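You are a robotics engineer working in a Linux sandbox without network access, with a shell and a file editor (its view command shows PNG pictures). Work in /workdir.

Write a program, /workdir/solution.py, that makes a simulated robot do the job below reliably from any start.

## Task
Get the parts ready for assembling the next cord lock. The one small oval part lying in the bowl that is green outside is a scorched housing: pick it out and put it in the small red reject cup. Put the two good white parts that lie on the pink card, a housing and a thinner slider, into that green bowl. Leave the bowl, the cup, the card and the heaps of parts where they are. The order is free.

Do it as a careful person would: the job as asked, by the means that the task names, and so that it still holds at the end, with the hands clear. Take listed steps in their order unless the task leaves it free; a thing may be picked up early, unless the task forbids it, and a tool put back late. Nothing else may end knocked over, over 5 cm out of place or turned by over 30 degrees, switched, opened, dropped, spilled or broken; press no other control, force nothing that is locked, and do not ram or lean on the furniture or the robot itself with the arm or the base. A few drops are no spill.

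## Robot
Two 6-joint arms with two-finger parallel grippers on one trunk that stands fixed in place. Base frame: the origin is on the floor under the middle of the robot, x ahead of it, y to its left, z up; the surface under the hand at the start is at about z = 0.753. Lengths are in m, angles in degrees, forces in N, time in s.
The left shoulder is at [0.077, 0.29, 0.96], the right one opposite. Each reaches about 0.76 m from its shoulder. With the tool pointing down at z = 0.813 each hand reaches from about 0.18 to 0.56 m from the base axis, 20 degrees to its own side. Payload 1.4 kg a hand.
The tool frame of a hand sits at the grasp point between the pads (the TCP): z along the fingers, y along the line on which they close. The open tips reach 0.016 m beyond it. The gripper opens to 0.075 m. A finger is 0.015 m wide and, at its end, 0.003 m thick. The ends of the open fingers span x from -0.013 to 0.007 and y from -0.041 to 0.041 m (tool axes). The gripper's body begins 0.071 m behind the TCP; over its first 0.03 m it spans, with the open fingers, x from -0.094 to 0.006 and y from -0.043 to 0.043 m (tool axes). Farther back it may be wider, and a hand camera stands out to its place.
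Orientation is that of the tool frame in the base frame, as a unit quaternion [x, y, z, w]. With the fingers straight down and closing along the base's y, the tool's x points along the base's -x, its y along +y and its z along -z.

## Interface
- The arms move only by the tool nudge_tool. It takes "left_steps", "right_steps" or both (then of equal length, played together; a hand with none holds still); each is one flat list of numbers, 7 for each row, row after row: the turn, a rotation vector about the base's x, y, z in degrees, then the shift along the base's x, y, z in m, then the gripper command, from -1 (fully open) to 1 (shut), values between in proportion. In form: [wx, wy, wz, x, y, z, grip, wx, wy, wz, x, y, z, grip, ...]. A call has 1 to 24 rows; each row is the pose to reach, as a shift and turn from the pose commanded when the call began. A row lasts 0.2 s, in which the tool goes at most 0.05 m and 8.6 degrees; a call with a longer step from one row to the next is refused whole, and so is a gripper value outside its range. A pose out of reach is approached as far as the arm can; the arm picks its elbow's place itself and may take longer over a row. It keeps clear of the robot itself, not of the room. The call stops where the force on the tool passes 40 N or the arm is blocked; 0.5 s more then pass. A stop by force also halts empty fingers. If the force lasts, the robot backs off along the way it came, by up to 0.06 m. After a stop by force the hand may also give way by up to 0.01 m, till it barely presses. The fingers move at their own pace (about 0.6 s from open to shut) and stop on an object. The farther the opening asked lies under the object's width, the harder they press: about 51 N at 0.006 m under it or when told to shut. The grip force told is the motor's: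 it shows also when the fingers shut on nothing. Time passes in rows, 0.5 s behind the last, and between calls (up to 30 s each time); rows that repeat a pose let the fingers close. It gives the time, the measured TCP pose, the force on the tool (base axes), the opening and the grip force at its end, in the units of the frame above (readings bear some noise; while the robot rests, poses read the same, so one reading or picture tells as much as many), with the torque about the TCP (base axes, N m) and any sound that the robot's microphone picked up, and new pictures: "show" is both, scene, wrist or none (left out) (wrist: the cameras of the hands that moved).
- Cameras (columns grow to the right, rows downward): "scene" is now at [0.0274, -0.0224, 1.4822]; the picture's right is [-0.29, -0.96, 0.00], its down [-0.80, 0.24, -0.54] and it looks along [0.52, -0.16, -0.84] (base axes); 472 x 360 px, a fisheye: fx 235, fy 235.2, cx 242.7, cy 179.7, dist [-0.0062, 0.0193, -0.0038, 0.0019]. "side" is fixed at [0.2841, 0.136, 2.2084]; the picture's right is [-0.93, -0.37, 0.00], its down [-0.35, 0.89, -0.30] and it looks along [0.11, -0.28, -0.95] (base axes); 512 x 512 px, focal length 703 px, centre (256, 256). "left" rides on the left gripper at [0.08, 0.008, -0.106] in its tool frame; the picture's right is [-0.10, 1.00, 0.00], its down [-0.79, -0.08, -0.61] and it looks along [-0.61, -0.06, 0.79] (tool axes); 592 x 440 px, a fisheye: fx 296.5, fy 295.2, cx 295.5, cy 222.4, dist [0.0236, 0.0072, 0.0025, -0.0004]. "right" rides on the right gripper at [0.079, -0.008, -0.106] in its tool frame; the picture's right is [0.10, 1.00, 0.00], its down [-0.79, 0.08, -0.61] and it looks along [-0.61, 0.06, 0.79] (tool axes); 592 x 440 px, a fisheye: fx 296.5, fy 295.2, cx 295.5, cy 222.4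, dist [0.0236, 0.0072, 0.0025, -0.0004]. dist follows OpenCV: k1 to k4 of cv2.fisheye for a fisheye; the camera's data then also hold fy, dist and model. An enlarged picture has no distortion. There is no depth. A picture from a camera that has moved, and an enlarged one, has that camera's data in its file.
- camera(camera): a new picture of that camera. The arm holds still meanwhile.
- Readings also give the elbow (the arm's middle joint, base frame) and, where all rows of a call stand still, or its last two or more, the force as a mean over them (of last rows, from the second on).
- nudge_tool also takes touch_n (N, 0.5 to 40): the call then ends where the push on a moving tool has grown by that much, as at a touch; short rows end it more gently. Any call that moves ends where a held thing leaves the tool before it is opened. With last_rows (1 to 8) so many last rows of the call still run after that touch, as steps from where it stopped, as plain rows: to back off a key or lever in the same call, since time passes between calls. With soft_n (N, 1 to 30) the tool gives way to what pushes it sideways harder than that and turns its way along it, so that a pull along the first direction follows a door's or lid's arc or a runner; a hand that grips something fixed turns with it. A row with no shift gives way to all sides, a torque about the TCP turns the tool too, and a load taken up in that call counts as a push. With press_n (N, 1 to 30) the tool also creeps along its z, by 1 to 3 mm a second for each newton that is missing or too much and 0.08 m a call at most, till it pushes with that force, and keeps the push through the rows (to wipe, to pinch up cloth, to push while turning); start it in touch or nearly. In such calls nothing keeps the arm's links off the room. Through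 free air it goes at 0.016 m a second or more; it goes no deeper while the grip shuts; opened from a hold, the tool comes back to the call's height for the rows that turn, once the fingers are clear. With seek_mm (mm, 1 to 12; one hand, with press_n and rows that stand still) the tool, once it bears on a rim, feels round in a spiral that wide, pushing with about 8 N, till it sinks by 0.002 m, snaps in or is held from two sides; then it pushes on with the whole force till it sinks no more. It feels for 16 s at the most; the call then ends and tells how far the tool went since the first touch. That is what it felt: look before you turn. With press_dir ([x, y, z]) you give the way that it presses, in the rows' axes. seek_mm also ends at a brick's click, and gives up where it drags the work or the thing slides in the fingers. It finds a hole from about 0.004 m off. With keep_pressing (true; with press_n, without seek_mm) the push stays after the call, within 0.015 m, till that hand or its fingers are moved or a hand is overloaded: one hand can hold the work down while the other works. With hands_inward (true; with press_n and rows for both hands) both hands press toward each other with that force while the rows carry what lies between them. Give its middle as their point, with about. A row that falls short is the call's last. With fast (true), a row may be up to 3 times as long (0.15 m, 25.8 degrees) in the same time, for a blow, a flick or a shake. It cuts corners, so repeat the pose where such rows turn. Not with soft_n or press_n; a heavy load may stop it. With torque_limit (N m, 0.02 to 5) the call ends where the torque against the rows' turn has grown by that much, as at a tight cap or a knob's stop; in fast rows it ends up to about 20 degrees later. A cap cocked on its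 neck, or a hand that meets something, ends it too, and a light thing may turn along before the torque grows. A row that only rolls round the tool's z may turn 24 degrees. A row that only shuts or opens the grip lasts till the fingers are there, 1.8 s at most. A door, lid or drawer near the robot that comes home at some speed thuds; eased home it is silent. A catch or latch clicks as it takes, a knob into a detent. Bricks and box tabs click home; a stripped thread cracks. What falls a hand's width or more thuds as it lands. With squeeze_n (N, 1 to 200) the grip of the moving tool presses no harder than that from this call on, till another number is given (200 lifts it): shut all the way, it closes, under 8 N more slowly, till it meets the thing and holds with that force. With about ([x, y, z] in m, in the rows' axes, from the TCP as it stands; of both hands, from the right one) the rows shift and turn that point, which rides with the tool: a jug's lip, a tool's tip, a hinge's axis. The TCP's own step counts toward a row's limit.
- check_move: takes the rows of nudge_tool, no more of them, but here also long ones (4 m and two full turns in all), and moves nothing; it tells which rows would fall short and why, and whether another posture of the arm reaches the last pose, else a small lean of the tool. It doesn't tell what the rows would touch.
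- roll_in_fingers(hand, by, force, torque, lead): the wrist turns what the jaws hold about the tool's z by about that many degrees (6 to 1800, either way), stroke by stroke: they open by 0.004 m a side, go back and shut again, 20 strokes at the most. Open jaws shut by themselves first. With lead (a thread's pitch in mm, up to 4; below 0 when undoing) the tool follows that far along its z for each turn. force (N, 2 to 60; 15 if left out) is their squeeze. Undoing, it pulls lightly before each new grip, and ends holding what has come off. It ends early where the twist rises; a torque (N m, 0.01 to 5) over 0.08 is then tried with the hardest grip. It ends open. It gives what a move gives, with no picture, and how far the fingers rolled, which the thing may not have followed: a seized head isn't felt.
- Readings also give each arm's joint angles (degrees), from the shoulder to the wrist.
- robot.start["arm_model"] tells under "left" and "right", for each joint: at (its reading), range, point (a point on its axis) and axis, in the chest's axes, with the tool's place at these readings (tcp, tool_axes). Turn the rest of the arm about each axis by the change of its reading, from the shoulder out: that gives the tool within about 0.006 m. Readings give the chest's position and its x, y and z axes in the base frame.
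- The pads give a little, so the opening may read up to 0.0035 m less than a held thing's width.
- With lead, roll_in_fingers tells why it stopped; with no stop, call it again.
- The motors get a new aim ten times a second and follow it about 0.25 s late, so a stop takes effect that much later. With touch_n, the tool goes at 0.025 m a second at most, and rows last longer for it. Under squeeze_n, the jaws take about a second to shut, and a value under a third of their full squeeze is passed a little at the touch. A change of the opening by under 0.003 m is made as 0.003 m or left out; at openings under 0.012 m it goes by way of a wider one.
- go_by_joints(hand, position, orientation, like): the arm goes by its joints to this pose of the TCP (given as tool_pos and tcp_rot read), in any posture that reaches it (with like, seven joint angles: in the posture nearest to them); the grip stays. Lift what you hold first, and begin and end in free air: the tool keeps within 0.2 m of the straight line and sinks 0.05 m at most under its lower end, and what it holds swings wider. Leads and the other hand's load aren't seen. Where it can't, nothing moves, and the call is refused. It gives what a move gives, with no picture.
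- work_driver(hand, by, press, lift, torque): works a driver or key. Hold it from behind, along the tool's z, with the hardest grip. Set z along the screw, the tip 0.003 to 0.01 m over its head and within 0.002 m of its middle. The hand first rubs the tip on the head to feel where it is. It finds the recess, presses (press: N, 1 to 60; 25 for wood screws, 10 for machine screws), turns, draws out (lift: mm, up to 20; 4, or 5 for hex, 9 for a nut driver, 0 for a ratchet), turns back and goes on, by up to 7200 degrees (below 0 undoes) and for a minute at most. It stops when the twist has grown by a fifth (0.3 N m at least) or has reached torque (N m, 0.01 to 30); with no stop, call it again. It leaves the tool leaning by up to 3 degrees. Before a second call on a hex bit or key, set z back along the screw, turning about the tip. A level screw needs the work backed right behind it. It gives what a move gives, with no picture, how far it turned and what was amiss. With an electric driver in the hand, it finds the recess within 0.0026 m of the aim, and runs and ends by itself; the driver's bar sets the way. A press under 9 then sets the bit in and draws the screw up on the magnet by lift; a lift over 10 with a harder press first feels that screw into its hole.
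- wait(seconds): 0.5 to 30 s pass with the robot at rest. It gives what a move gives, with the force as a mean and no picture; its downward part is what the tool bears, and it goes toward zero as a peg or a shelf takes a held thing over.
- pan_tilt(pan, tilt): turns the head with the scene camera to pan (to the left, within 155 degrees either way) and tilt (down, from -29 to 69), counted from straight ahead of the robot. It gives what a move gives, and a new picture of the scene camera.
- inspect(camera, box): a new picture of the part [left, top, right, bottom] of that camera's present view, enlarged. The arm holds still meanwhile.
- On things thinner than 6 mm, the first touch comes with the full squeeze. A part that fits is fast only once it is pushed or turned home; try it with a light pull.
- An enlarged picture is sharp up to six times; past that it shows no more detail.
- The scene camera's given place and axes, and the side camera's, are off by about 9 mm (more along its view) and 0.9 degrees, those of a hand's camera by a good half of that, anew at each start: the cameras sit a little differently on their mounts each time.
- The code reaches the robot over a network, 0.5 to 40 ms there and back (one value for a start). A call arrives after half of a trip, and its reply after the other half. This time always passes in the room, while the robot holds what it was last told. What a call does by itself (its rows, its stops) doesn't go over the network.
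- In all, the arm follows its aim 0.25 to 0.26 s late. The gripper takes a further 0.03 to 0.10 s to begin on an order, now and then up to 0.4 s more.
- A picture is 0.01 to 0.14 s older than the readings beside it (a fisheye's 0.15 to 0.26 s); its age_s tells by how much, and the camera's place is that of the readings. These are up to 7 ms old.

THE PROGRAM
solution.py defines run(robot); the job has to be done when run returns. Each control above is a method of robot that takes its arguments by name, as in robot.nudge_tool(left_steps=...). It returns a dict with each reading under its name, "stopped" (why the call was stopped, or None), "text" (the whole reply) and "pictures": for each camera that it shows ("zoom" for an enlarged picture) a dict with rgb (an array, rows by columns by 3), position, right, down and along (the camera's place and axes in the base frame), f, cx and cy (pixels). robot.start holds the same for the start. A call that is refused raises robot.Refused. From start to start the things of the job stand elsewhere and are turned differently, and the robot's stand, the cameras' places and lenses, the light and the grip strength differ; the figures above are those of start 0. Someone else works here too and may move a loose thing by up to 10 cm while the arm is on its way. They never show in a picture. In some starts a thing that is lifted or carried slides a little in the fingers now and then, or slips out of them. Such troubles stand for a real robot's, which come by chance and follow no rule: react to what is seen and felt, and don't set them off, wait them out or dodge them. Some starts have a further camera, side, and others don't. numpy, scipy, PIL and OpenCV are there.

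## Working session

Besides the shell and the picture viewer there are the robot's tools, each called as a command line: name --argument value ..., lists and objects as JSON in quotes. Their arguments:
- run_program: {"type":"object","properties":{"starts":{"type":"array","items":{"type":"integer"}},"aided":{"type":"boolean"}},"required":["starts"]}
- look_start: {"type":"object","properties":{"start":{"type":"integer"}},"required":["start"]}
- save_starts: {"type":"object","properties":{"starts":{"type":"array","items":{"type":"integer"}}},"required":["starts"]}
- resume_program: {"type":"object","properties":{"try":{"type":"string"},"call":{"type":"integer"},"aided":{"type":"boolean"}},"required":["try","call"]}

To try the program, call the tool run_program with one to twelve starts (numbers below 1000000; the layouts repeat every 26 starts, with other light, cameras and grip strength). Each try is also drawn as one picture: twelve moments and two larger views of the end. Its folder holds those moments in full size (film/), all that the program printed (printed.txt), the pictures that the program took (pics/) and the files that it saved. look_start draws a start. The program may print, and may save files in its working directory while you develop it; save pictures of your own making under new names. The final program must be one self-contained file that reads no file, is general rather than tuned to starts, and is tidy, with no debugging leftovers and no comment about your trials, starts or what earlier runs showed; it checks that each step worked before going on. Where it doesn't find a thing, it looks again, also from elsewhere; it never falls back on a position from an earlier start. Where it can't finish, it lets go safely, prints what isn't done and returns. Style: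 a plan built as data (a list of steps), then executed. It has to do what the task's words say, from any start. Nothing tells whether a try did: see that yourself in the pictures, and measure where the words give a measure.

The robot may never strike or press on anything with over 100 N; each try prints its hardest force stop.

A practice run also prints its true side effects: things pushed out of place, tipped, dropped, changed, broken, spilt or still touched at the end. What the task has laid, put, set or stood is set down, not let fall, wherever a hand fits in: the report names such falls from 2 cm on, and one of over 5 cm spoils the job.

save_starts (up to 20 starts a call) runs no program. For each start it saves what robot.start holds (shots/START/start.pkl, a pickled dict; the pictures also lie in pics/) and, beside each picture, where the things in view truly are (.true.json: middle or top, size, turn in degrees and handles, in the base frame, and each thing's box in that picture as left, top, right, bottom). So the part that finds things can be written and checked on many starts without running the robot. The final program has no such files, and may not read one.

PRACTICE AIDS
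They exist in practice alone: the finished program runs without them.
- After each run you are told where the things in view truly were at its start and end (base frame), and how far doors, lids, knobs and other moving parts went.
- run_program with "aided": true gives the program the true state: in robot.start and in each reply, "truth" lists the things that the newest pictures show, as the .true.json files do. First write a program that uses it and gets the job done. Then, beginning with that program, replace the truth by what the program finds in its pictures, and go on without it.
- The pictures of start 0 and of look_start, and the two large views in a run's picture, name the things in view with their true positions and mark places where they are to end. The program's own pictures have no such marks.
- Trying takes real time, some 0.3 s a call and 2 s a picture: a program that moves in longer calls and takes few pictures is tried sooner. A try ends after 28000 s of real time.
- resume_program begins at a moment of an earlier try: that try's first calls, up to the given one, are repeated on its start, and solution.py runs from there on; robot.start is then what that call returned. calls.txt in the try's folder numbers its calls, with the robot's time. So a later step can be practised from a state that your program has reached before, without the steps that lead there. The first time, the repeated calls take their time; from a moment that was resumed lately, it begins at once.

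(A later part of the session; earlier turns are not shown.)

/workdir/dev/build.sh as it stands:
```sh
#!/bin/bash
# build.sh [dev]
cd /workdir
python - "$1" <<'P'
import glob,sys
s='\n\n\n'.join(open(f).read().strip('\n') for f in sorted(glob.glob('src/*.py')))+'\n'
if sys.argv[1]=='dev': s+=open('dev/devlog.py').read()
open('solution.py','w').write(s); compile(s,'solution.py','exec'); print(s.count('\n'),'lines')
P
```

```bash
cd /workdir && cat src/b_vision.py && cat src/c_parts.py
```

```text
# ---------------------------------------------------------------- pictures

class View:
    """A picture with its camera's place and lens."""

    def __init__(self, picture):
        self.rgb = cv2.GaussianBlur(np.asarray(picture["rgb"], np.float32)[..., :3], (0, 0), 0.6)
        self.position = np.array(picture["position"], float)
        axes = np.array([picture["right"], picture["down"], picture["along"]], float)
        self.axes = Rotation.from_matrix(axes.T).as_matrix()
        self.focal = np.array([picture["f"], picture.get("fy", picture["f"])], float)
        self.centre = np.array([picture["cx"], picture["cy"]], float)
        self.dist = np.array(picture["dist"]) if picture.get("model") == "fisheye" else None
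        self.pivot = self.position
        self.clear = (cv2.blur(self.rgb.max(axis=2), (5, 5)) > 8).astype(np.uint8)
        self.clear = cv2.erode(self.clear, np.ones((5, 5), np.uint8), borderValue=0)
        self.cloth = np.zeros(3)

    def project(self, points):
        local = (np.asarray(points) - self.position) @ self.axes
        flat, depth = local[..., :2], local[..., 2:]
        if self.dist is None:
            return flat / np.maximum(depth, 1e-3) * self.focal + self.centre
        angle = np.arctan2(np.linalg.norm(flat, axis=-1, keepdims=True), depth)
        bent = angle * (1 + np.polyval([*self.dist[::-1], 0], np.minimum(angle, 1.6) ** 2))
        return unit(flat) * bent * self.focal + self.centre

    def corrected(self, error):
        """The view after a tilt (about x and y, round its pivot) and a rise."""
        view, tilt = copy.copy(self), turn([error[0], error[1], 0.0])
        view.pivot = self.pivot + error[2] * UP
        view.position = view.pivot + tilt @ (self.position - self.pivot)
        view.axes = tilt @ self.axes
        return view

    def hide(self, points, margin):
        """Mark what the convex body of these points covers."""
        hull = cv2.convexHull(np.clip(self.project(points), -3000, 3000).astype(np.int32))
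        cv2.fillPoly(self.clear, [hull], 0)
        cv2.polylines(self.clear, [hull], True, 0, 2 * margin)

    def sees(self, pixels):
        return map_coordinates(self.clear, [pixels[..., 1], pixels[..., 0]], order=0) > 0

    def tones(self, rgb):
        """Redness, blueness and brightness as logarithms, counted from the table cloth's."""
        red, green, blue = np.moveaxis(np.log(rgb + 4.0), -1, 0)
        return np.stack([red - green, blue - green, green], axis=-1) - self.cloth

    def tones_at(self, pixels):
        where = [pixels[..., 1], pixels[..., 0]]
        return self.tones(np.stack([map_coordinates(self.rgb[..., i], where, order=1, mode="nearest")
                                    for i in range(3)], axis=-1))

    def balance(self, around):
        """Take the cloth's colour from the purple, darker part of the table round a point."""
        self.cloth = np.zeros(3)
        top = Sheet(self, around, 0.2, TABLE, 0.005)
        tones = top.tones[top.valid]
        if len(tones) > 50:
            tones = tones[tones[:, 2] <= np.percentile(tones[:, 2], 70)]
            self.cloth = np.median(tones[tones[:, 1] >= np.percentile(tones[:, 1], 40)], axis=0)
        return self


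class Sheet:
    """A view redrawn on a square in space, level unless other axes are given for columns and rows."""

    def __init__(self, view, middle, half, level, step, axes=np.eye(3)):
        offsets = np.arange(-half, half + step / 2, step)
        offsets, middle = np.stack(np.meshgrid(offsets, offsets), axis=-1), at_level(middle[:2], level)
        self.step, self.half, self.axes, self.camera = step, half, axes, view.position
        self.grid, self.middle = offsets + middle[:2], axes @ (middle - view.position)
        pixels = np.clip(view.project(middle + offsets @ axes[:2]), -9999, 9999).astype(np.float32)
        self.valid = view.sees(pixels)
        rgb = view.rgb
        if self.valid.any():
            stride = np.median(np.minimum(*(np.linalg.norm(np.gradient(pixels, axis=i), axis=-1)
                                            for i in (0, 1)))[self.valid])
            if stride > 1.5:
                rgb = cv2.GaussianBlur(rgb, (0, 0), 0.35 * float(stride))
        rgb = cv2.remap(rgb, pixels, None, cv2.INTER_LINEAR, borderMode=cv2.BORDER_REPLICATE)
        self.tones = view.tones(rgb).astype(np.float32)

    def flatten(self, points):
        """Where points in space show on this square, counted from its middle."""
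        rays = (points - self.camera) @ self.axes.T
        return rays[..., :2] * self.middle[2] / rays[..., 2:] - self.middle[:2]

    def slopes(self, image, blur):
        """Gradient of an image of this square, per millimetre."""
        smooth = cv2.GaussianBlur(image, (0, 0), max(blur / self.step, 0.5))
        along_y, along_x = np.gradient(smooth, self.step * 1000)
        return np.stack([along_x, along_y], axis=-1) * self.valid[..., None]

    def gather(self, field, offsets, weights):
        """For every cell, the weighted sum of the field's channels at offsets from it."""
        reach = int(np.abs(offsets).max() / self.step) + 2
        cells = offsets / self.step + reach
        corner = np.floor(cells).astype(int)
        kernel = np.zeros((2 * reach + 1, 2 * reach + 1, field.shape[2]), np.float32)
        for shift in ((0, 0), (0, 1), (1, 0), (1, 1)):
            share = np.prod(1 - np.abs(cells - corner - shift), axis=1, keepdims=True)
            np.add.at(kernel, (corner[:, 1] + shift[1], corner[:, 0] + shift[0]), share * weights)
        return sum(cv2.filter2D(np.ascontiguousarray(field[..., i], np.float32), -1,
                                np.ascontiguousarray(kernel[..., i]), borderType=cv2.BORDER_CONSTANT)
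                   for i in range(field.shape[2]))

    def peaks(self, score, least, apart, most):
        """Cells (row, column) of the highest separate peaks."""
        score, found = score.copy(), []
        while len(found) < most and score.max() > least:
            found.append(np.unravel_index(score.argmax(), score.shape))
            score[np.linalg.norm(self.grid - self.grid[found[-1]], axis=-1) < apart] = -1
        return found


def frame(view, points):
    """A square box in the view's picture round the points; None if they lie outside."""
    pixels, size = view.project(points), np.array(view.rgb.shape[1::-1])
    low, high = np.clip(pixels.min(axis=0), 0, size), np.clip(pixels.max(axis=0), 0, size)
    if (high - low).min() < 12:
        return None
    side = np.clip((high - low).max(), size[0] / 6, size[1])
    corner = np.clip((low + high - side) / 2, 0, size - side)
    return [int(value) for value in (*corner, *(corner + side))]


def whiteness(tones):
    """Brightness of the dimmer of red and green: low for the cloth and for both outsides."""
    return tones[..., 2] + np.minimum(tones[..., 0] + 0.1, 0)


def pinkness(tones):
    red, blue, bright = np.moveaxis(tones, -1, 0)
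    return (red > 0.15) & (red < 0.62) & (np.abs(blue) < 0.22) & (bright > 0.3)


# ---------------------------------------------------------------- finding the bowl, cup and card

def vessel_guesses(view, vessel, around, reach):
    """Places where a bright ring of the vessel's size shows at the height of its rim."""
    top = Sheet(view, around, reach + vessel.radius, TABLE + vessel.height, 0.002)
    slopes = top.slopes(whiteness(top.tones), 0.002)
    field = slopes / (np.linalg.norm(slopes, axis=-1, keepdims=True) + 0.03)
    ring = heading(np.linspace(0, 2 * np.pi, 120, endpoint=False))
    score = np.max([top.gather(field, ring * vessel.radius * scale, -ring / len(ring))
                    for scale in (0.86, 0.93, 1.0, 1.07, 1.14)], axis=0)
    return [np.append(top.grid[cell], 0.0) for cell in top.peaks(score, 0.2, vessel.radius / 2, 5)]


def card_guesses(view, around, reach):
    """Places of the card that fit the largest pink patches."""
    top = Sheet(view, around, reach + CARD.length / 2, TABLE + CARD.height, 0.0015)
    pink = (pinkness(top.tones) & top.valid).astype(np.uint8)
    pink = cv2.morphologyEx(pink, cv2.MORPH_OPEN, np.ones((3, 3), np.uint8))
    count, labels = cv2.connectedComponents(cv2.dilate(pink, np.ones((15, 15), np.uint8)))
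    patches = sorted((top.grid[(labels == i) & (pink > 0)] for i in range(1, count)), key=len)
    guesses = []
    for patch in patches[:-3:-1]:
        if len(patch) * top.step ** 2 < 0.15 * CARD.length * CARD.width:
            continue
        middle, size, angle = cv2.minAreaRect((patch * 1000).astype(np.float32))
        size, yaw = np.array(size) / 1000, angle * DEG
        options = [(yaw, size), (yaw + np.pi / 2, size[::-1])]
        for yaw, size in sorted(options, key=lambda option: -option[1][0]):
            slack = (np.array([CARD.length, CARD.width]) - size) / 2
            if slack.min() < -0.016:
                continue
            shifts = [(-s, s) if s > 0.008 else (0.0,) for s in slack]
            guesses += [np.append(np.array(middle) / 1000 + spin((a, b), yaw), yaw)
                        for a in shifts[0] for b in shifts[1]]
    return guesses


def trace_edges(view, thing, place, span):
    """Seek the thing's edge up to span (m) to both sides of its outline.

    Gives which points are in view, which have an edge, its pixels and the inward direction."""
    points, inward = outline(thing, place)
    pixels = view.project(points)
    along = unit(view.project(points + 0.001 * np.cross(UP, inward)) - pixels)
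    across = along[:, ::-1] * [1, -1]
    scale = np.sum((view.project(points + 0.001 * inward) - pixels) * across, axis=1)
    across *= np.sign(scale)[:, None]
    width = np.clip(np.abs(scale) * span * 1000, 2.5, 30)
    steps = np.arange(-np.ceil(width.max()) - 2, np.ceil(width.max()) + 2.25, 0.5)
    probes = pixels[:, None] + steps[:, None] * across[:, None]
    tones = view.tones_at(probes)
    value = np.exp(tones[..., 0] + tones[..., 2] if thing is CARD else whiteness(tones))
    rise = (value[:, 4:] - value[:, :-4]) * (np.abs(steps[2:-2]) <= width[:, None])
    rise *= view.sees(probes)[:, 2:-2]
    if thing is CARD:
        rise *= np.roll(pinkness(tones), -4, axis=1)[:, 2:-2]
    rows, best = np.arange(len(rise)), np.clip(rise.argmax(axis=1), 1, rise.shape[1] - 2)
    before, peak, after = (rise[rows, best + i] for i in (-1, 0, 1))
    offset = steps[2:-2][best] + np.clip((after - before) / (4 * (2 * peak - before - after) + 1e-6), -0.5, 0.5)
    seen = view.sees(pixels)
    return seen, seen & (peak > 0.22), pixels + offset[:, None] * across, across


def fit_landmarks(view, places, doubt, spans, error=(0.0, 0.0, 0.0)):
    """Fit the things' places, and the view's tilt and height, to the edges in the picture.

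    doubt tells how far tilt and height may be off.  Gives the view's error, the places and,
    for each thing, the shares of its outline that lie on an edge and that are in view."""
    things = list(places)
    start = np.concatenate([error] + [places[thing] for thing in things])
    scale = np.concatenate([doubt] + [(0.1, 0.1, 1.0)] * len(things))
    anchor = np.concatenate([np.zeros(3), start[3:]])

    def misses(values):
        moved = view.corrected(values[:3])
        return [np.sum((moved.project(outline(thing, place)[0][found]) - pixels[found]) * across[found], axis=1)
                for thing, place, (_, found, pixels, across) in zip(things, values[3:].reshape(-1, 3), edges)]

    def residuals(values):
        soft = max(0.5, span * 300)
        robust = [np.sign(m) * np.sqrt(np.log1p((m / soft) ** 2)) * soft / 1.2 for m in misses(values)]
        return np.concatenate(robust + [(values - anchor) / scale])

    values = start
    for span in spans:
        moved = view.corrected(values[:3])
        edges = [trace_edges(moved, thing, place, span)
                 for thing, place in zip(things, values[3:].reshape(-1, 3))]
        values = least_squares(residuals, values, x_scale=scale, max_nfev=8, ftol=1e-3).x
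    shares = {thing: (np.sum(np.abs(miss) < 1.2) / len(seen), seen.mean())
              for thing, miss, (seen, *_) in zip(things, misses(values), edges)}
    return values[:3], dict(zip(things, values[3:].reshape(-1, 3))), shares


def outside_colour(view, vessel, place):
    """How strongly the vessel's own colour shows on and just under its rim."""
    points, inward = outline(vessel, place)
    probes = np.stack([view.project(points - inward * out - UP * down)
                       for out, down in ((0.0005, 0), (0.0012, 0.002), (0.001, 0.005), (0, 0.009))], axis=1)
    strength = (view.tones_at(probes)[..., :2] @ np.array(vessel.hue)) * view.sees(probes)
    return np.percentile(strength.max(axis=1), 85)


def find_landmark(view, thing, around, reach, doubt, last=None):
    """The thing's place and the view's error that goes with it, or None."""

    def attempt(guess, spans):
        error, places, shares = fit_landmarks(view, {thing: guess}, doubt, spans)
        on_edge, in_view = shares[thing]
        if on_edge < 0.33 or on_edge < 0.55 * in_view or np.abs(error / doubt).max() > 4:
            return None
        if thing is not CARD and outside_colour(view.corrected(error), thing, places[thing]) < 0.45:
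            return None
        return places[thing], error, on_edge / in_view

    best = None if last is None else attempt(last, (0.008, 0.004, 0.002))
    if best and best[2] > 0.7:
        return best[:2]
    guesses = card_guesses(view, around, reach) if thing is CARD else vessel_guesses(view, thing, around, reach)
    for guess in guesses:
        found = attempt(guess, (0.012, 0.007, 0.004, 0.002))
        if found and (best is None or found[2] > best[2]):
            best = found
        if best and best[2] > 0.7:
            break
    return best and best[:2]


def find_landmarks(view, known, around, doubt):
    """The view's error and the places of those landmarks that it shows."""
    found = {}
    for thing in LANDMARKS:
        last = known.get(thing)
        middle, reach = (around, 0.32) if last is None else (last[:2], 0.14)
        result = find_landmark(view, thing, middle, reach, doubt, last)
        if result:
            found[thing] = result
    if not found:
        return np.zeros(3), {}
    error = np.mean([error for _, error in found.values()], axis=0)
    moved, places = view.corrected(error), {}
    for thing, (place, own_error) in found.items():
        own, middle = view.corrected(own_error), at_level(place[:2], TABLE + thing.height)
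        ray = moved.axes @ own.axes.T @ (middle - own.position)
        places[thing] = np.append((moved.position + ray * (middle[2] - moved.position[2]) / ray[2])[:2], place[2])
    error, places, _ = fit_landmarks(view, places, doubt, (0.005, 0.003, 0.002), error)
    return error, places


# ---------------------------------------------------------------- finding the parts

FACE = 0.005        # height over the ground of the plane in which parts are sought
MATCH = 1.0         # least score of a part, of 2.5 for a perfect one


def edge_field(sheet, blur):
    """Per cell: direction of the edge (as a doubled angle) and slope of the brightness."""
    slopes = np.stack([sheet.slopes(sheet.tones[..., 2], blur), 1.5 * sheet.slopes(sheet.tones[..., 0], 1.3 * blur)])
    x, y = slopes[..., 0], slopes[..., 1]
    window = np.ones((2 * int((0.0004 + blur) / sheet.step) + 1,) * 2, np.uint8)
    strongest = cv2.dilate((x * x + y * y).sum(axis=0), window) + 0.03 ** 2
    return np.stack([(x * x - y * y).sum(axis=0) / strongest, (2 * x * y).sum(axis=0) / strongest,
                     x[0] / np.sqrt(strongest), y[0] / np.sqrt(strongest)], axis=-1)


def slant(view, xy, z):
    """How far a point seems to shift in the plane z for each metre that it lies under it."""
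    return (view.position[:2] - xy[:2]) / (view.position[2] - z)


@cache
def part_edges(part):
    """Points with outward normals: 48 on a part's rim, 12 on each hole and 12 on its cuts."""
    rim, ring = oval(part), circle((0, 0), 1.0, 12)
    points = [rim] + [ring * HOLE_RADIUS + (side * HOLE_OFFSET, part.hole_shift) for side in (-1, 1)]
    normals = [unit(np.roll(rim, -1, axis=0) - np.roll(rim, 1, axis=0))[:, ::-1] * [1, -1], ring, ring]
    for left, right, low, high in part.cuts:
        for y in np.linspace(low, high, 6 // len(part.cuts) + 2)[1:-1]:
            points.append([(left, y), (right, y)])
            normals.append([(-1.0, 0.0), (1.0, 0.0)])
    return np.vstack(points), np.vstack(normals)


def part_pattern(sheet, part, place):
    """Where the edges of a part at (x, y, yaw, level) show on a sheet, and the edge field due there."""
    points, normals = (spin(each, place[2]) for each in part_edges(part))
    points = at_level(points + place[:2], place[3] + part.height - HOLE_DEPTH)
    toward = sheet.camera - points[:48]
    graze = np.arctan2(-np.sum(normals[:48] * toward[:, :2], axis=1), toward[:, 2])
    points[:48, :2] -= part.bevel * (1 - np.cos(graze))[:, None] * normals[:48]
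    points[:48, 2] = place[3] + np.where(graze > 0, part.height - part.bevel, part.bevel) + part.bevel * np.sin(graze)
    offsets = sheet.flatten(points)
    x, y = unit(sheet.flatten(points + at_level(normals[:, ::-1] * [-1e-4, 1e-4], 0.0)) - offsets).T
    weights = np.stack([y * y - x * x, -2 * x * y, y, -x], axis=1)
    weights[:48] *= np.array([1, 1, 0, 0]) / 48
    weights[48:] *= np.array([0, 0, 1, 1]) / 24
    return offsets, weights


def part_guesses(view, around, reach, level, shapes):
    """Where the view looks most like one of the shapes (part, yaw): each part's best place there."""
    top = Sheet(view, around, reach + 0.022, level + FACE, 0.0007)
    field = edge_field(top, 0.0007)
    scores = np.array([top.gather(field, *part_pattern(top, part, (*around[:2], yaw, level))) for part, yaw in shapes])
    best = scores.max(axis=0) * (np.linalg.norm(top.grid - around[:2], axis=-1) < reach)
    guesses = []
    for cell in top.peaks(best, 0.5, 0.012, 2 + int(reach / 0.02)):
        near = np.linalg.norm(top.grid - top.grid[cell], axis=-1) < 0.0045
        local = scores[:, near]
        guesses.append({shapes[i][0]: np.append(top.grid[near][local[i].argmax()], shapes[i][1])
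                        for i in np.argsort(local.max(axis=1))})
    return guesses


def facing_sheet(view, xy, level):
    """The view round a part, on a square that faces the camera."""
    toward = unit(view.position - at_level(xy[:2], level + FACE))
    across = unit(np.cross(view.axes[:, 1], toward))
    return Sheet(view, xy, 0.022, level + FACE, 0.0002, np.array([across, np.cross(toward, across), toward]))


def part_votes(sheet, field, part, place):
    """How well a part's rim (of 1), its two holes and its cuts (of 0.5 each) match there."""
    offsets, weights = part_pattern(sheet, part, place)
    cells = ((offsets + sheet.half) / sheet.step).T[::-1]
    votes = sum(map_coordinates(field[..., i], cells, order=1) * weights[:, i] for i in range(4))
    return np.add.reduceat(votes, (0, 48, 60, 72))


def fit_part(view, part, guess, level):
    """How well a part matches near a guess (x, y, yaw), and its place with the level that its size tells."""
    sheet = facing_sheet(view, guess, level)
    fields = [edge_field(sheet, blur) for blur in (0.0006, 0.00025)]
    moves, toward = np.zeros((4, 4)), sheet.axes[2]
    moves[:2, :2] = 0.0007 * (sheet.axes[:2, :2] - np.outer(sheet.axes[:2, 2], toward[:2] / toward[2]))
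    moves[2, 2], moves[3, [0, 1, 3]] = 5 * DEG, 0.002 * toward

    def misfit(steps, start, field):
        place = start + steps @ moves
        return ((place[3] - level) / 0.015) ** 2 - part_votes(sheet, field, part, place).sum()

    fits = []
    for flip in (0, 1):
        start = np.append(guess + flip * np.append(spin((0, 2 * part.hole_shift), guess[2]), np.pi), level)
        steps = np.zeros(4)
        for field in fields:
            steps = minimize(misfit, steps, (start, field), method="Nelder-Mead",
                             options={"initial_simplex": steps + np.eye(5, 4), "maxfev": 80}).x
        rim, *holes, cuts = part_votes(sheet, fields[-1], part, start + steps @ moves)
        fits.append((min(rim + 2 * min(holes) + cuts, 6 * rim), start + steps @ moves))
    return max(fits, key=lambda fit: fit[0])


def part_tones(view, part, place):
    """How red a part's upper face is, and how much darker and browner its darkest patches are."""
    face = np.vstack([oval(part, 72, inset) for inset in (0.0016, 0.0024, 0.0032)])
    from_hole = np.hypot(np.abs(face[:, 0]) - HOLE_OFFSET, face[:, 1] - part.hole_shift)
    face = spin(face[from_hole > HOLE_RADIUS + 0.0012], place[2]) + place[:2]
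    pixels = view.project(at_level(face, place[3] + part.height))
    seen = view.sees(pixels)
    tones = uniform_filter1d(view.tones_at(pixels[seen] if seen.mean() > 0.3 else pixels), 3, axis=0)
    tones = tones[np.argsort(tones[:, 2])]
    red, blue, bright = tones[:len(tones) // 5].mean(axis=0) - tones[len(tones) // 2:].mean(axis=0)
    return np.median(tones[:, 0]), -bright, red - blue


def laid(view, part, place, level):
    """Where on that level a part lies whose face shows as at this place."""
    return place[:2] + (level - place[3]) * slant(view, place, place[3] + part.height)


def ground(view, places, guess, level):
    """The vessel, if any, in which a guess made for that level lies, and the level that is there."""
    shift = slant(view, guess, level + FACE)
    for vessel in (vessel for vessel in VESSELS if vessel in places):
        if distance(guess[:2] + (TABLE + vessel.height - level - FACE) * shift, places[vessel]) < vessel.radius:
            off = distance(guess[:2] + (TABLE + vessel.floor - level) * shift, places[vessel])
            wall = np.interp(min(off, 0.65 * vessel.radius), *np.transpose(vessel.wall))
            return vessel, TABLE + max(vessel.floor, wall)
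    return None, GROUND


def find_parts(view, places, around, reach, level):
    """The parts that a view shows near a point, best match first."""
    shapes = [(HOUSING, yaw * DEG) for yaw in range(0, 180, 15)] + [(SLIDER, yaw * DEG) for yaw in range(0, 360, 18)]
    spots = []
    for guesses in part_guesses(view, around, reach, level, shapes):
        vessel, floor = ground(view, places, guesses[HOUSING], level)
        moved = np.append((floor - level) * slant(view, guesses[HOUSING], level + FACE), 0.0)
        score, place, part = max(((*fit_part(view, part, guess + moved, floor), part)
                                  for part, guess in guesses.items()), key=lambda fit: fit[0])
        red, darker, browner = part_tones(view, part, place)
        if score < MATCH or not -0.4 < red < 0.2:
            continue
        if vessel is CUP:
            part = SCORCHED if part is HOUSING else REJECT
        elif part is HOUSING and darker > 0.27 and browner > 0.045:
            part = SCORCHED
        spots.append(Spot(part, laid(view, part, place, floor), place[2], floor, vessel, score))
    spots.sort(key=lambda spot: -spot.score)
    return [spot for i, spot in enumerate(spots) if all(distance(spot.xy, other.xy) > 0.013 for other in spots[:i])]


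def track_part(view, spot, reach):
    """The spot of a known part, measured again; None if the view doesn't show it."""
    shapes = [(spot.part, spot.yaw + swing * DEG) for swing in range(-20, 21, 10)]
    fits = [fit_part(view, spot.part, guesses[spot.part], spot.level)
            for guesses in part_guesses(view, spot.xy, reach, spot.level, shapes)]
    score, place = max(fits, key=lambda fit: fit[0], default=(0.0, None))
    if score < MATCH:
        return None
    return replace(spot, xy=laid(view, spot.part, place, spot.level), yaw=place[2], score=score)


def find_apex(view, point, root):
    """The pixel where a dark finger ends against a bright ground, near the point; or None."""
    middle = view.project(point)
    ahead = unit(middle - view.project(root))
    per_metre = view.focal[0] / np.linalg.norm(point - view.position)
    rows, columns = np.indices(view.rgb.shape[:2])
    offsets = (np.stack([columns, rows], axis=-1) - middle) / per_metre
    window, along = np.linalg.norm(offsets, axis=-1) < 0.015, offsets @ ahead
    bright = np.log(cv2.GaussianBlur(view.rgb[..., 1], (0, 0), 1.0) + 4.0)
    low, high = np.percentile(bright[window], (2, 60))
    count, labels = cv2.connectedComponents((window & (bright < (low + 1.5 * high) / 2.5)).astype(np.uint8))
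    if count < 2 or high - low < 0.35:
        return None
    finger = labels == 1 + np.bincount(labels[along < -0.008], minlength=count)[1:].argmax()
    end = finger & (along > along[finger].max() - 0.0005)
    offset = offsets[end].mean(axis=0)
    if np.linalg.norm(offset) > 0.012 or np.ptp(offsets[end] @ (ahead[::-1] * [1, -1])) > 0.005:
        return None
    return middle + offset * per_metre
```

```bash
cd /workdir && cat dev/devlog.py && cat dev/pin.sh dev/sn.sh; ls runs | tail -20
```

```text
# ===== DEV ONLY =====
import pickle, time, traceback
np.set_printoptions(precision=1, suppress=True, linewidth=200)
LOG, TXT, NOW = [], [], [0.0]
def note(*a):
    TXT.append('%3d %5.1f ' % (len(LOG) - 1, NOW[0]) + ' '.join(str(x) for x in a))
def slim(r):
    r = dict(r)
    if r.get('pictures'):
        r['pictures'] = {k: {**p, 'rgb': cv2.imencode('.png', np.ascontiguousarray(p['rgb']))[1]} for k, p in r['pictures'].items()}
    return r
class Proxy:
    def __init__(s, robot):
        s.r, s.start, s.Refused = robot, robot.start, robot.Refused
        LOG.append(('start', {}, slim(robot.start), None))
    def __getattr__(s, name):
        def call(**k):
            r = getattr(s.r, name)(**k)
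            if name == 'check_move':
                if 'short' in r['text']: note('check', r['text'][:110])
                return r
            if 'out of reach' in r['text']: note('SHORT', r['text'].split('can:')[1][:100])
            NOW[0] = r.get('time_s', NOW[0])
            j = JOB[0]
            LOG.append((name, k, slim(r), dict(side=j.arm.side, tilt=j.arm.tilt.copy(), shift=j.arm.shift, mount=j.arm.mount.copy(), reply={k: v for k, v in j.arm.reply.items() if k not in ('pictures', 'truth')}, cal=j.arm.calibrated, lev=j.arm.levelled, cloth=j.cloth, places={t.name: p for t, p in j.places.items()})))
            return r
        return call
JOB = [None]
def wrap(cls, name, before=None, after=None):
    f = getattr(cls, name)
    def g(self, *a, **k):
        state = before(self, *a, **k) if before else None
        try:
            out = f(self, *a, **k)
        except (Mishap, GiveUp) as e:
            if not getattr(e, 'noted', 0): note('!!', name, e); e.noted = 1
            raise
        if after: after(self, out, state, *a, **k)
        return out
    setattr(cls, name, g)
mm = lambda v: np.round(np.asarray(v) * 1000, 1)
def sp(s): return f'{s.part.name[:8]}@{mm(s.xy)} {s.yaw / DEG % 180:.0f} {s.vessel.name[-4:] if s.vessel else "-"} {s.score:.2f}'
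def st(s): return s and f'{s.arm.side} yaw {(s.yaw / DEG + 180) % 360 - 180:.0f} lean {s.lean / DEG:.0f} op {s.opening * 1000:.0f} off {mm(s.offset)} cost {s.cost:.1f}'
wrap(Job, '__init__', after=lambda j, *a: JOB.__setitem__(0, j))
wrap(Job, 'look', after=lambda j, o, s, **k: note('look', j.arm.side, 'tilt', turn_vector(j.arm.tilt)[:2] / DEG, 'shift', mm(j.arm.shift), *[f'{t.name[-4:]}{mm(p[:2])}' for t, p in o.items()]))
wrap(Job, 'overlook', after=lambda j, o, s, *a: note('overlook', *[f'{t.name[-4:]}{mm(p[:2])}' for t, p in j.places.items()]))
wrap(Job, 'parts_near', after=lambda j, o, s, xy, reach, level: (note('parts', mm(xy), reach, '|', ' | '.join(map(sp, o))), LOG[-1][3].update(near=(xy, reach, level))))
wrap(Job, 'track', after=lambda j, o, s, spot: (note('track', 'LOST' if o is spot else sp(o), 'from heel', mm(spin(o.xy - (j.arm.position + j.arm.rotation @ HEEL)[:2], -np.arctan2(*(-j.arm.rotation[1::-1, 0]))))), LOG[-1][3].update(near=(spot.xy, 0.012, spot.level), track=(spot.part.name, spot.yaw))))
wrap(Job, 'plan_grasp', after=lambda j, o, s, *a: note('GRASP', st(o)))
wrap(Job, 'set_down', before=lambda j, stance, spot: note('RELEASE', st(stance)))
for n in ('pick_up', 'put_in', 'locate', 'visit', 'recover', 'lay_aside'): wrap(Job, n, before=lambda j, *a, n=n: note('--', n))
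wrap(Arm, 'calibrate', after=lambda a, o, s: note('calibrate', a.side, a.calibrated, mm(a.mount)))
wrap(Arm, 'nudge', before=lambda a, *x, **k: a.position, after=lambda a, o, p, shift, twist=(0, 0, 0), **k: note('   nudge', mm(shift), 'got', mm(a.position - p), 'tw', np.round(np.array(twist) / DEG, 1), 'tip z %.1f' % ((a.tip_height - TABLE) * 1000), 'F', a.reading('contact_force'), 'op %.1f' % (a.opening * 1000)))
wrap(Arm, 'travel', after=lambda a, o, s, pose: note('  travel', a.side, mm(pose[0]), 'miss', mm(a.miss(pose)[0]), a.reading('joint angles')))
wrap(Arm, 'touch_down', after=lambda a, o, s, pose: note('TOUCH miss', mm(a.miss(pose)[0]), np.round(a.miss(pose)[1] / DEG, 1)))
wrap(Arm, 'feel_ground', after=lambda a, o, s, l: note('feel', mm(a.mount)))
wrap(Arm, 'play'); wrap(Job, 'pinch', after=lambda j, l, *a: note('PINCH', l.spot.part.name[:4], 'w', mm(l.width), 'lean', round(l.grasp.lean / DEG), 'rel', mm(l.grasp.miss(l.spot)[0] + np.interp(l.grasp.lean, PINCH_LEANS, PINCH_AHEAD)), 'skew', round((l.spot.yaw - l.grasp.yaw - l.angle) / DEG)))
wrap(Arm, 'shut', after=lambda a, o, s, w: note('SHUT', mm(a.opening), a.reading('gripper_force')))
_run = run
def run(robot):
    t = time.time()
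    try:
        _run(Proxy(robot))
    except Exception:
        TXT.append(traceback.format_exc()); print(TXT[-1][-900:])
    finally:
        print('robot s %.0f, calls %d, real s %.0f' % (NOW[0], len(LOG), time.time() - t))
        pickle.dump(LOG, open('log.pkl', 'wb')); open('notes.txt', 'w').write('\n'.join(TXT) + '\n')
#!/bin/bash
# pinch outcomes per run
for d in /workdir/runs/$1_start*; do echo -n "${d##*start}: "; awk '/TOUCH/{t++} /PINCH/{printf "| %s w%d L%s r%s k%s n%d ", substr($4,1,2),$6,$8,$10,$12,t; t=0} /SHUT/{printf "%s/%d ",$4,$5} /RELEASE/{printf "OK "; t=-1} /!!/{printf "!%s@%s ", $4,$1}' $d/notes.txt; echo; done
#!/bin/bash
# short notes
for r in "$@"; do echo "== $r"; grep -vE "nudge|travel|TOUCH|feel|look |parts |track |-- |check " /workdir/runs/${r/_/_start}/notes.txt | cut -c1-170; done
031_start19
031_start22
031_start24
031_start37
031_start45
031_start8
032_start19
032_start28
032_start30
032_start31
032_start32
032_start33
032_start35
032_start63
033_start28
033_start31
033_start33
033_start35
034_start22
034_start31
```

```bash
cd /workdir && for n in 026 027 028 029 031 032; do echo "=== $n"; ls -d runs/${n}_start* >/dev/null 2>&1 && for d in runs/${n}_start*; do echo -n "${d##*start}: "; grep -v "^robot s" $d/printed.txt | cut -c1-90 | tr '\n' '|' | cut -c1-330; echo; done; done; cat dev/x_cloth.py | head -70
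```

```text
=== 026
12: Y90 L20 sq3 v0.07 a0 rel [1.4 2. ] roll -0.6 | 13.6/6 | [0.9 0.7] | ops 13.6 13.6 | OK|Y90 L20 sq12 v0.02 a0 rel [-0.1  2.6] roll -0.7 | 13.6/9 | [-0.2  0.2] | ops 13.6 13.6 | O|Y90 L20 sq12 v0.07 a-2.5 rel [ 3.7 -1.2] roll -0.6 | 13.6/10 | [2.9 0.9] | LOST in leg -1|Y90 L20 sq3 v0.07 a-2.5 rel [ 3.3 -0.7] roll -0.5 | 13.9/6 | [

15: Y90 L20 sq3 v0.07 a0 rel [2.8 0.1] roll 0.2 | 13.8/7 | [2.7 0.2] | ops 13.9 13.9 | OK|Y90 L20 sq12 v0.02 a0 rel [-0.5 -0.7] roll 0.1 | 13.3/15 | [-1.3  0.2] | ops 13.3 13.3 | O|Y90 L20 sq12 v0.07 a-2.5 rel [ 3.3 -0.5] roll 0.1 | 13.3/14 | [3.2 0.6] | ops 13.4 13.4 | |Y90 L20 sq3 v0.07 a-2.5 rel [ 3.1 -1.3] roll -0.0 | 13.8/6 | [

18: Y90 L20 sq3 v0.07 a0 rel [1.5 2.3] roll -0.4 | 13.5/6 | [0.9 0.8] | ops 13.5 13.5 | OK|Y90 L20 sq12 v0.02 a0 rel [0.2 0.5] roll -0.3 | 13.5/12 | [0.6 0.5] | ops 13.5 13.5 | OK|Y90 L20 sq12 v0.07 a-2.5 rel [ 3.7 -0.6] roll -0.3 | 13.8/10 | [3.6 0.7] | ops 13.8 13.8 ||Y90 L20 sq3 v0.07 a-2.5 rel [2.1 0.8] roll -0.3 | 13.5/6 | [2.8

23: Y90 L20 sq3 v0.07 a0 rel [1.9 2.9] roll -0.3 | 13.6/8 | [-0.   0.3] | ops 13.6 13.6 | OK|Y90 L20 sq12 v0.02 a0 rel [0.4 0.5] roll -0.3 | 13.4/11 | [0.1 0.2] | ops 13.4 13.4 | OK|Y90 L20 sq12 v0.07 a-2.5 rel [3.2 0.6] roll -0.3 | 13.4/15 | [3.3 0.4] | LOST in leg -1|Y90 L20 sq3 v0.07 a-2.5 rel [2.2 1.7] roll -0.2 | 13.4/7 | [-2.1

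=== 027
11: slid Y0 L45 [-0.3 -1.9] | 22.1/6 | [2.7 0.9] | OK|[0, 0, 2] the right hand meets the ground at a wrong height|slid Y0 L40 [1.  1.6] | 0.0/38 | unseen|[0, 0, 4] the right arm doesn't get to its place|[0, 0, 0] the right arm stopped: stopped in row 4 (right hand): the arm was blocked; the c|[0, 0, 2] the right hand meets the groun

20: slid Y0 L25 [0.7 0.5] | 22.0/7 | [ 0.6 -0.1] | OK|slid Y0 L25 [0.4 0.2] | 21.8/7 | [0.3 0.6] | OK|slid Y0 L25 [ 6.5 -1.6] | 18.4/2 | [11.8 -0.3] | OK|slid Y0 L30 [-3.3 -0.3] | 0.0/1 | [-8.3 -0.1]|slid Y0 L30 [ 4.1 -0.7] | 22.0/7 | [3.8 0.3] | LOST in leg 5|slid Y0 L30 [ 0.4 -0.6] | 22.0/6 | [-0.   0.2] | OK|slid Y0 L30 [5.1 1. ]

=== 028
11: slid Y0 L45 f1 e8 n3 [0.9 0.2] | 22.0/6 | [-0.3  0.4] | OK|slid Y0 L45 f-2 e8 n4 [-1.  -1.8] | 0.0/22 | [-15.9  -1.5]|slid Y0 L40 f1 e4 n8 [2.1 1.5] | 22.2/6 | [2.  0.4] | OK|slid Y0 L45 f1 e8 n4 [ 0.3 -1.6] | 21.2/6 | [-0.2  0.5] | LOST in leg 1|slid Y0 L40 f-2 e8 n3 [-0.4  0.5] | 22.0/6 | [-0.4  0.4] | OK|slid Y0 L45 f1 e4 n3 

20: slid Y0 L25 f1 e8 n2 [-0.   0.6] | 22.0/6 | [-0.1  0.2] | OK|slid Y0 L25 f-2 e8 n2 [ 2.2 -0.2] | 22.0/7 | [4.9 0.4] | LOST in leg -1|slid Y0 L30 f1 e4 n1 [ 1.2 -0.6] | 22.0/7 | [0.8 0.1] | OK|slid Y0 L30 f1 e8 n4 [ 1.4 -0.9] | 22.0/6 | [1.4 0.5] | OK|slid Y0 L30 f-2 e8 n2 [0.7 0.7] | 22.0/6 | [1.5 0.1] | OK|slid Y0 L25 f1 e4 n2 

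=== 029
11: Looking again: the left arm stopped: stopped in row 5 (left hand): the held thing left the|Looking again: the left arm stopped: stopped in row 6 (left hand): the held thing left the|Looking again: the left arm stopped: stopped in row 19 (left hand): the held thing left th|Looking again: the slider isn't seen where it lay.|Lookin

16: Done.|

17: Done.|

19: Looking again: the fingers don't have the scorched housing by its sides.|solution.py", line 1395, in bring|    self.put_in(target)|    ~~~~~~~~~~~^^^^^^^^|  File "solution.py", line 1484, in g|    out = f(self, *a, **k)|  File "solution.py", line 1360, in put_in|    self.set_down(stance, floor)|    ~~~~~~~~~~~~~^^^^^^^^^^^^^^^| 

21: Done.|

25: Done.|

=== 031
1: Looking again: the right arm stopped: stopped in row 2 (right hand): the held thing left t|Done.|

14: Done.|

19: Looking again: the right arm doesn't get to its place.|Looking again: the fingers don't have the good housing by its sides.|Looking again: the fingers don't have the good housing by its sides.|Looking again: the fingers don't have the good housing by its sides.|Looking again: the fingers don't have the good housing by its sides.

22: Done.|

24: Done.|

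37: Looking again: the fingers don't have the good housing by its sides.|Looking again: the fingers don't have the good housing by its sides.|Looking again: the fingers don't have the slider by its sides.|Looking again: the fingers don't have the slider by its sides.|Looking again: the fingers don't have the slider by its sides.|Loo

45: Looking again: the fingers don't have the good housing by its sides.|Looking again: the fingers don't have the good housing by its sides.|Done.|

8: Done.|

=== 032
19: Done.|

28: Done.|

30: Done.|

31: Done.|

32: Done.|

33: Looking again: the right arm stopped: stopped in row 5 (right hand): the held thing left t|Done.|

35: Looking again: the right arm stopped: stopped in row 6 (right hand): the held thing left t|Done.|

63: Done.|


def _run(robot):
    job = Job(robot); job.survey(); job.go_look(job.places[CARD], job.places[CARD]); job.calibrate()
    arm = job.arm; job.arms = [arm]
    job.pick_up(job.locate(SLIDER, CARD, CARD), BOWL)
    spot = Spot(None, job.places[CARD][:2] + (-0.075, 0.02), 0.0, GROUND); g = job.load.grasp
    arm.travel(g.pose(spot.xy, HOVER)); job.set_down(g, spot)
    for ends, lean, sq, press in TRIALS:
        out = [f'e{ends} L{lean} sq{sq} p{press}']
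        try:
            spot = job.locate(SLIDER, CARD, CARD)
            opts = [o for o in grasp_options(spot) if abs(o[1] - lean * DEG) < 0.01 and abs(np.cos(o[0] - spot.yaw + ends * np.pi / 2)) > 0.999]
            g = best_stance(arm, spot, opts, job.places, job.neighbours)
            arm.open(g.opening); arm.travel(g.pose(spot.xy, HOVER)); job.look(); spot = job.sight(spot, 0.04)
            def shut(width):
                if press: arm.dip(press / 1000)
                arm.grip = 1.0
                for ease in (0.0, 0.002, 0.002, 0.002, 0.002, 0.002):
                    arm.nudge(UP * ease, squeeze_n=sq); out.append('%.1f/%.0f/F%.0f' % (arm.opening * 1000, arm.reading('gripper_force'), arm.reading('contact_force')[2]))
                    if arm.opening < width: return
            arm.shut = shut
            l = job.pinch(spot, g); out.append('r%.1f' % mm(g.miss(l.spot)[0]))
            arm.nudge(UP * 0.03, pace=0.002); job.check_hold(); out.append('LIFTED %.1f' % (arm.opening * 1000))
            arm.nudge(np.array([0, 0.03, 0])); arm.nudge(np.array([0, -0.03, 0])); out.append('CARRIED')
            job.load = l; job.set_down(g, spot)
        except Mishap as e:
            out.append('LOST z%.0f' % ((arm.tip_height - TABLE) * 1000) if 'left the tool' in str(e) else str(e)[-22:]); job.recover()
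        print(*out)
```

```bash
cd /workdir && for d in runs/030_start* runs/034_start*; do echo "== $d"; cat $d/printed.txt | cut -c1-220; done; ls dev; grep -l cloth dev/*.py
```

```text
== runs/030_start19
[ 0.2 -0.2] 31.18264486749378
-20 157B 150B 144  139  134  131  129  129  129  131B 134B 139B 144B 150B 157B
-10 160B 155B 150  146  143  141  139  139  139B 141B 143B 146B 150B 155B 160B
  0 160B 158B 155B 153  151  150  149B 149B 149B 150B 151B 153B 155B 158B 160B
 10 159B 159B 159B 159B 159B 158B 158B 158B 158B 158B 159B 159B 159B 159B 159B
 20 156B 158B 160B 163B 165B 167B 168B 168B 168B 167B 165B 163B 160B 158B 156B
 35 147x 153B 159B 166B 172B 175B 175B 175B 175B 175B 172B 166B 159B 153B 147x
[ 0.2 -0.2] 31.15569278485779
-20 153  145  139  133  129  125  123  122  123  125  129  133B 139B 145B 153B
-10 155  150  145  141  138  135  133  133  133  135  138B 141B 145B 150B 155B
  0 155B 153  150  148  146  144  144  143  144  144B 146B 148B 150B 153B 155B
 10 154B 154B 153B 153B 153B 153B 153B 153B 153B 153B 153B 153B 153B 154B 154B
 20 150B 153B 155B 158B 160B 162B 163B 163B 163B 162B 160B 158B 155B 153B 150B
 35 142x 148B 155B 161B 168B 173B 175B 175B 175B 173B 168B 161B 155B 148B 142x
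[ 0.2 -0.3] 3.4661336979754487
-20 157B 150B 144  139  135  131  130  129  130  131  135  139  144  150B 157B
-10 160B 155B 150  146  143  141  139  139  139  141  143  146  150B 155B 160B
  0 161x 158B 155  153  151  150  149  149B 149  150  151  153  155B 158B 161B
 10 159x 159B 159B 159B 159B 159B 159B 159B 159B 159B 159B 159B 159B 159B 159B
 20 156x 158x 161B 163B 165B 167B 168B 168B 168B 167B 165B 163B 161B 158B 156B
 35 148x 153x 159B 166B 172B 175B 175B 175B 175B 175B 172B 166B 159B 153B 148x
robot s 3, calls 272, real s 35
== runs/034_start22
e1 L0 sq1 p0 24.8/2/F4 24.8/2/F6 s now the measured one
e1 L0 sq2 p0 0.0/7/F6 he slider by its sides
e0 L0 sq1 p0 0.0/13/F2 he slider by its sides
e0 L0 sq2 p0 0.0/0/F2 he slider by its sides
e1 L15 sq1 p0 21.5/2/F6 r1.7 LOST z5
e1 L15 sq3 p0 0.0/0/F4 he slider by its sides
e1 L0 sq3 p0 0.0/1/F5 he slider by its sides
e0 L0 sq3 p0 s now the measured one
robot s 390, calls 297, real s 937
== runs/034_start31
e1 L0 sq1 p0 s now the measured one
Traceback (most recent call last):
  File "solution.py", line 1562, in run
    _run(Proxy(robot))
    ~~~~^^^^^^^^^^^^^^
  File "solution.py", line 1578, in _run
    spot = job.locate(SLIDER, CARD, CARD)
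  File "solution.py", line 1533, in g
    out = f(self, *a, **k)
  File "solution.py", line 1236, in locate
    raise GiveUp(f"the {part.name} can't be seen")
<run_path>.GiveUp: the slider can't be seen

robot s 193, calls 138, real s 521
G.npy
build.sh
cam.py
cols.py
cstat.py
devlog.py
e1.py
e2.py
e3.py
e4.py
geo.py
jerr.py
jstat.py
kfit.py
kin.py
lib0.py
m1.png
m2.png
m3.png
mk.sh
mkset.py
mont.py
o1.txt
o2.txt
ov.py
pin.sh
pose.py
rl.py
sn.sh
solution_dev019.py
summ.py
t_creep.py
t_crop.py
t_crop2.py
t_find.py
t_fit.py
t_head.py
t_held.py
t_lag.py
t_land.py
t_ov.py
t_part.py
t_pic.py
t_play.py
t_play2.py
t_rect.py
t_shape.py
t_shape2.py
t_shift.py
t_stat.py
t_stiff.py
t_tip.py
t_touch.py
t_touch2.py
t_track.py
x.sh
x_cloth.py
x_cup.py
x_grip.py
x_lean.py
x_lift.py
x_map.py
x_pop.py
x_shake.py
x_side.py
y_creep.py
dev/cstat.py
dev/devlog.py
dev/mkset.py
dev/rl.py
dev/solution_dev019.py
dev/t_ov.py
dev/t_part.py
dev/t_shape.py
dev/t_track.py
```

```bash
cd /workdir && for d in runs/028_start* runs/033_start*; do echo "== $d"; cat $d/printed.txt | cut -c1-120; done; cat dev/x.sh
```

```text
== runs/028_start11
slid Y0 L45 f1 e8 n3 [0.9 0.2] | 22.0/6 | [-0.3  0.4] | OK
slid Y0 L45 f-2 e8 n4 [-1.  -1.8] | 0.0/22 | [-15.9  -1.5]
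slid Y0 L40 f1 e4 n8 [2.1 1.5] | 22.2/6 | [2.  0.4] | OK
slid Y0 L45 f1 e8 n4 [ 0.3 -1.6] | 21.2/6 | [-0.2  0.5] | LOST in leg 1
slid Y0 L40 f-2 e8 n3 [-0.4  0.5] | 22.0/6 | [-0.4  0.4] | OK
slid Y0 L45 f1 e4 n3 [-1.8 -0.2] | 21.7/3 | [-1.   0.8] | OK
robot s 658, calls 523, real s 1096
== runs/028_start20
slid Y0 L25 f1 e8 n2 [-0.   0.6] | 22.0/6 | [-0.1  0.2] | OK
slid Y0 L25 f-2 e8 n2 [ 2.2 -0.2] | 22.0/7 | [4.9 0.4] | LOST in leg -1
slid Y0 L30 f1 e4 n1 [ 1.2 -0.6] | 22.0/7 | [0.8 0.1] | OK
slid Y0 L30 f1 e8 n4 [ 1.4 -0.9] | 22.0/6 | [1.4 0.5] | OK
slid Y0 L30 f-2 e8 n2 [0.7 0.7] | 22.0/6 | [1.5 0.1] | OK
slid Y0 L25 f1 e4 n2 [ 1.2 -1.1] | 22.0/7 | [0.9 0.2] | OK
robot s 414, calls 325, real s 772
== runs/033_start28

L15 a r1.7 22.2/7 | 
L10 b r4.9 22.2/7 !!LOST row 11  z10 
L10 c r2.0 22.2/7 | 
L10 a r2.1 22.2/5 | b r2.4 22.2/7 | c r3.8 22.2/6 | 
L10 a r5.5 22.2/5 !!LOST row 7 ( z22 
L10 b r2.2 22.2/6 | c r2.3 22.6/2 | a r1.5 22.2/5 | b r1.6 22.2/6 | c r2.7 22.6/2 | a r1.4 22.2/4 | b r1.3 21.8/7 | c r1
L10 b r2.9 22.2/6 | c r2.5 22.2/6 |
robot s 591, calls 496, real s 1706
== runs/033_start31

L5 a r6.0 22.4/2 | 
L5 b r2.8 22.1/7 | 
L5 c r5.0 22.1/6 | 
L5 a r2.1 22.1/6 | 
L5 b r4.3 22.1/6 | c r3.7 22.1/6 | a r4.0 22.1/6 !!LOST row 3 ( z25 
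L0 b r7.1 22.1/6 | c r7.3 22.1/6 | a r7.3 22.1/6 | b r7.8 22.1/5 | c r8.5 22.1/6 | a r5.1 22.1/6 | b r4.7 22.1/6 | c r5.
robot s 600, calls 496, real s 1689
== runs/033_start33

L20 a r2.6 22.3/5 !!LOST row 6 ( z12 
L20 b r1.4 22.1/6 | c r2.1 22.1/6 | 
L20 a r1.1 22.1/6 | b r2.0 22.1/6 | c r1.5 22.1/6 | a r1.9 22.1/6 | b r2.1 22.1/6 | 
L20 c r-0.1 21.9/6 | a r-0.5 22.4/2 | b r1.5 22.1/7 | !!by its sides 
L20 a r1.3 22.1/6 | b r0.8 22.1/6 | c r1.6 22.1/7 | a r0.1 22.3/5 | 
L20 b r0.4 22.3/6 | c r0.9 22.3/7 |
robot s 596, calls 497, real s 1662
== runs/033_start35

L10 a r4.6 22.0/6 !!LOST row 7 ( z19 
L5 b r4.9 22.0/6 | 
L5 c r5.8 22.2/4 | 
L5 a r4.3 22.0/7 | b r4.5 22.2/5 | 
L5 c r3.6 22.6/2 | a r2.8 22.2/4 | b r3.3 22.2/5 | 
L5 c r3.7 22.0/6 | 
L5 a r2.7 22.2/4 | b r2.1 22.2/5 | c r2.8 22.0/6 | a r2.9 22.0/6 | b r2.5 22.2/5 | c r2.5 22.2/5 | a r2.2 22.0/6 | b r2.
robot s 567, calls 491, real s 1638
#!/bin/bash
cd /workdir; dev/build.sh dev; cat dev/$1.py >> solution.py; echo "$2" >> solution.py
```

```bash
cd /workdir && for r in 034_start22 034_start31; do grep -n -B9 "!! play the .* force" runs/$r/notes.txt | cut -c1-260; echo ----; done | head -70
```

```text
73- 60  84.8    nudge [-2.1 -1.6 -6. ] got [ 0.2 -0.3 -1. ] tw [-0.5  0.6  0. ] tip z 4.8 F [-3.  -3.1  5.8] op 35.0
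74- 61  86.2    nudge [0. 0. 5.] got [-0.1  0.   0.4] tw [0. 0. 0.] tip z 5.2 F [-2.4 -1.4  4.8] op 35.0
75- 61  86.2 TOUCH miss [-0.3 -0.2 -1.9] [-0.  -0.2 -0. ]
76- 61  86.2 feel [ 0.3  2.8 -2.1]
77- 62  86.2 track slider@[411.3 -23.3] 89 - 2.07 from heel [2.7 0.5]
78- 63  87.9    nudge [0. 0. 0.] got [0.1 0.7 0.1] tw [0. 0. 0.] tip z 3.4 F [-3.9 -2.   4.4] op 24.8
79- 64  87.9 track slider@[411.4 -23.6] 89 - 2.00 from heel [ 2.8 -0.5]
80- 65  94.1    nudge [0. 0. 0.] got [0. 0. 0.] tw [0. 0. 0.] tip z 3.4 F [-3.8 -1.7  4.5] op 24.8
81- 66  95.2    nudge [0. 0. 2.] got [-0.1 -0.2  0.1] tw [0. 0. 0.] tip z 3.5 F [-4.5 -2.4  5.5] op 24.8
82: 67  96.4 !! play the right arm stopped: stopped in row 3 (right hand): the force on the tool passed its limit at 40 N (the readings are from after the stop); the commanded pose is now the measured one
--
337-286 377.0    nudge [-2.1 -1.7 -6. ] got [-0.5 -0.4 -2.9] tw [-0.5  0.6  0. ] tip z 3.1 F [-2.7 -2.6  3.2] op 34.0
338-287 378.3    nudge [-2.2 -1.7 -6. ] got [-0.1  0.2 -0.5] tw [-0.5  0.7  0. ] tip z 2.7 F [-2.4 -2.9  5.3] op 34.0
339-288 379.6    nudge [-2.2 -1.7 -6. ] got [-0.1  0.  -0.5] tw [-0.5  0.6  0. ] tip z 2.1 F [-2.7 -2.2  7.5] op 34.0
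340-289 381.0    nudge [0. 0. 5.] got [-0.1 -0.2  0.4] tw [0. 0. 0.] tip z 2.5 F [-2.  -2.2  5.8] op 34.0
341-289 381.0 TOUCH miss [-1.2 -2.   0.7] [ 0.3 -0.3 -0. ]
342-289 381.0 feel [ 0.   2.8 -1.6]
343-290 381.0 track slider@[396.3 -35.9] 93 - 1.92 from heel [3.2 1.8]
344-291 383.1    nudge [0. 0. 0.] got [-1.8 -0.5 -0.4] tw [0. 0. 0.] tip z 2.9 F [-2.9 -3.1  5.1] op 15.8
345-292 383.1 track slider@[396.7 -36. ] 94 - 1.75 from heel [ 3.5 -0.4]
346:293 384.1 !! play the right arm stopped: stopped in row 1 (right hand): the force on the tool passed its limit at 40 N (the readings are from after the stop); the commanded pose is now the measured one
----
88- 73 101.2    nudge [ 1.4  1.5 -6. ] got [-0.7  0.  -4.2] tw [ 0.3 -0.1  0.2] tip z 3.8 F [-4.6 -4.   2.4] op 35.4
89- 74 102.6    nudge [-2.1 -1.7 -6. ] got [ 0.3 -0.3 -0.3] tw [-0.5  0.6  0. ] tip z 3.5 F [-2.8 -1.3  3.6] op 35.4
90- 75 103.9    nudge [-2.1 -1.7 -6. ] got [ 0.1 -0.3 -0.6] tw [-0.5  0.6  0. ] tip z 2.8 F [-3.5 -2.1  5.6] op 35.4
91- 76 105.2    nudge [0. 0. 5.] got [-0.3  0.1  0.4] tw [0. 0. 0.] tip z 3.2 F [-4.2 -3.4  3.9] op 35.4
92- 76 105.2 TOUCH miss [ 2.   2.  -0.2] [ 0.6 -0.7  0.1]
93- 76 105.2 feel [-0.1  3.   5. ]
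94- 77 105.2 track slider@[406.3 -23.4] 88 - 2.09 from heel [8.2 2.6]
95- 78 106.8    nudge [0. 0. 0.] got [0.5 1.8 0.2] tw [0. 0. 0.] tip z 3.6 F [ 0.8 -0.1  4.1] op 24.5
96- 79 106.8 track slider@[406.  -23.3] 88 - 1.91 from heel [7.6 0.8]
97: 80 107.8 !! play the right arm stopped: stopped in row 1 (right hand): the force on the tool passed its limit at 66 N (the readings are from after the stop); the commanded pose is now the measured one
----
```

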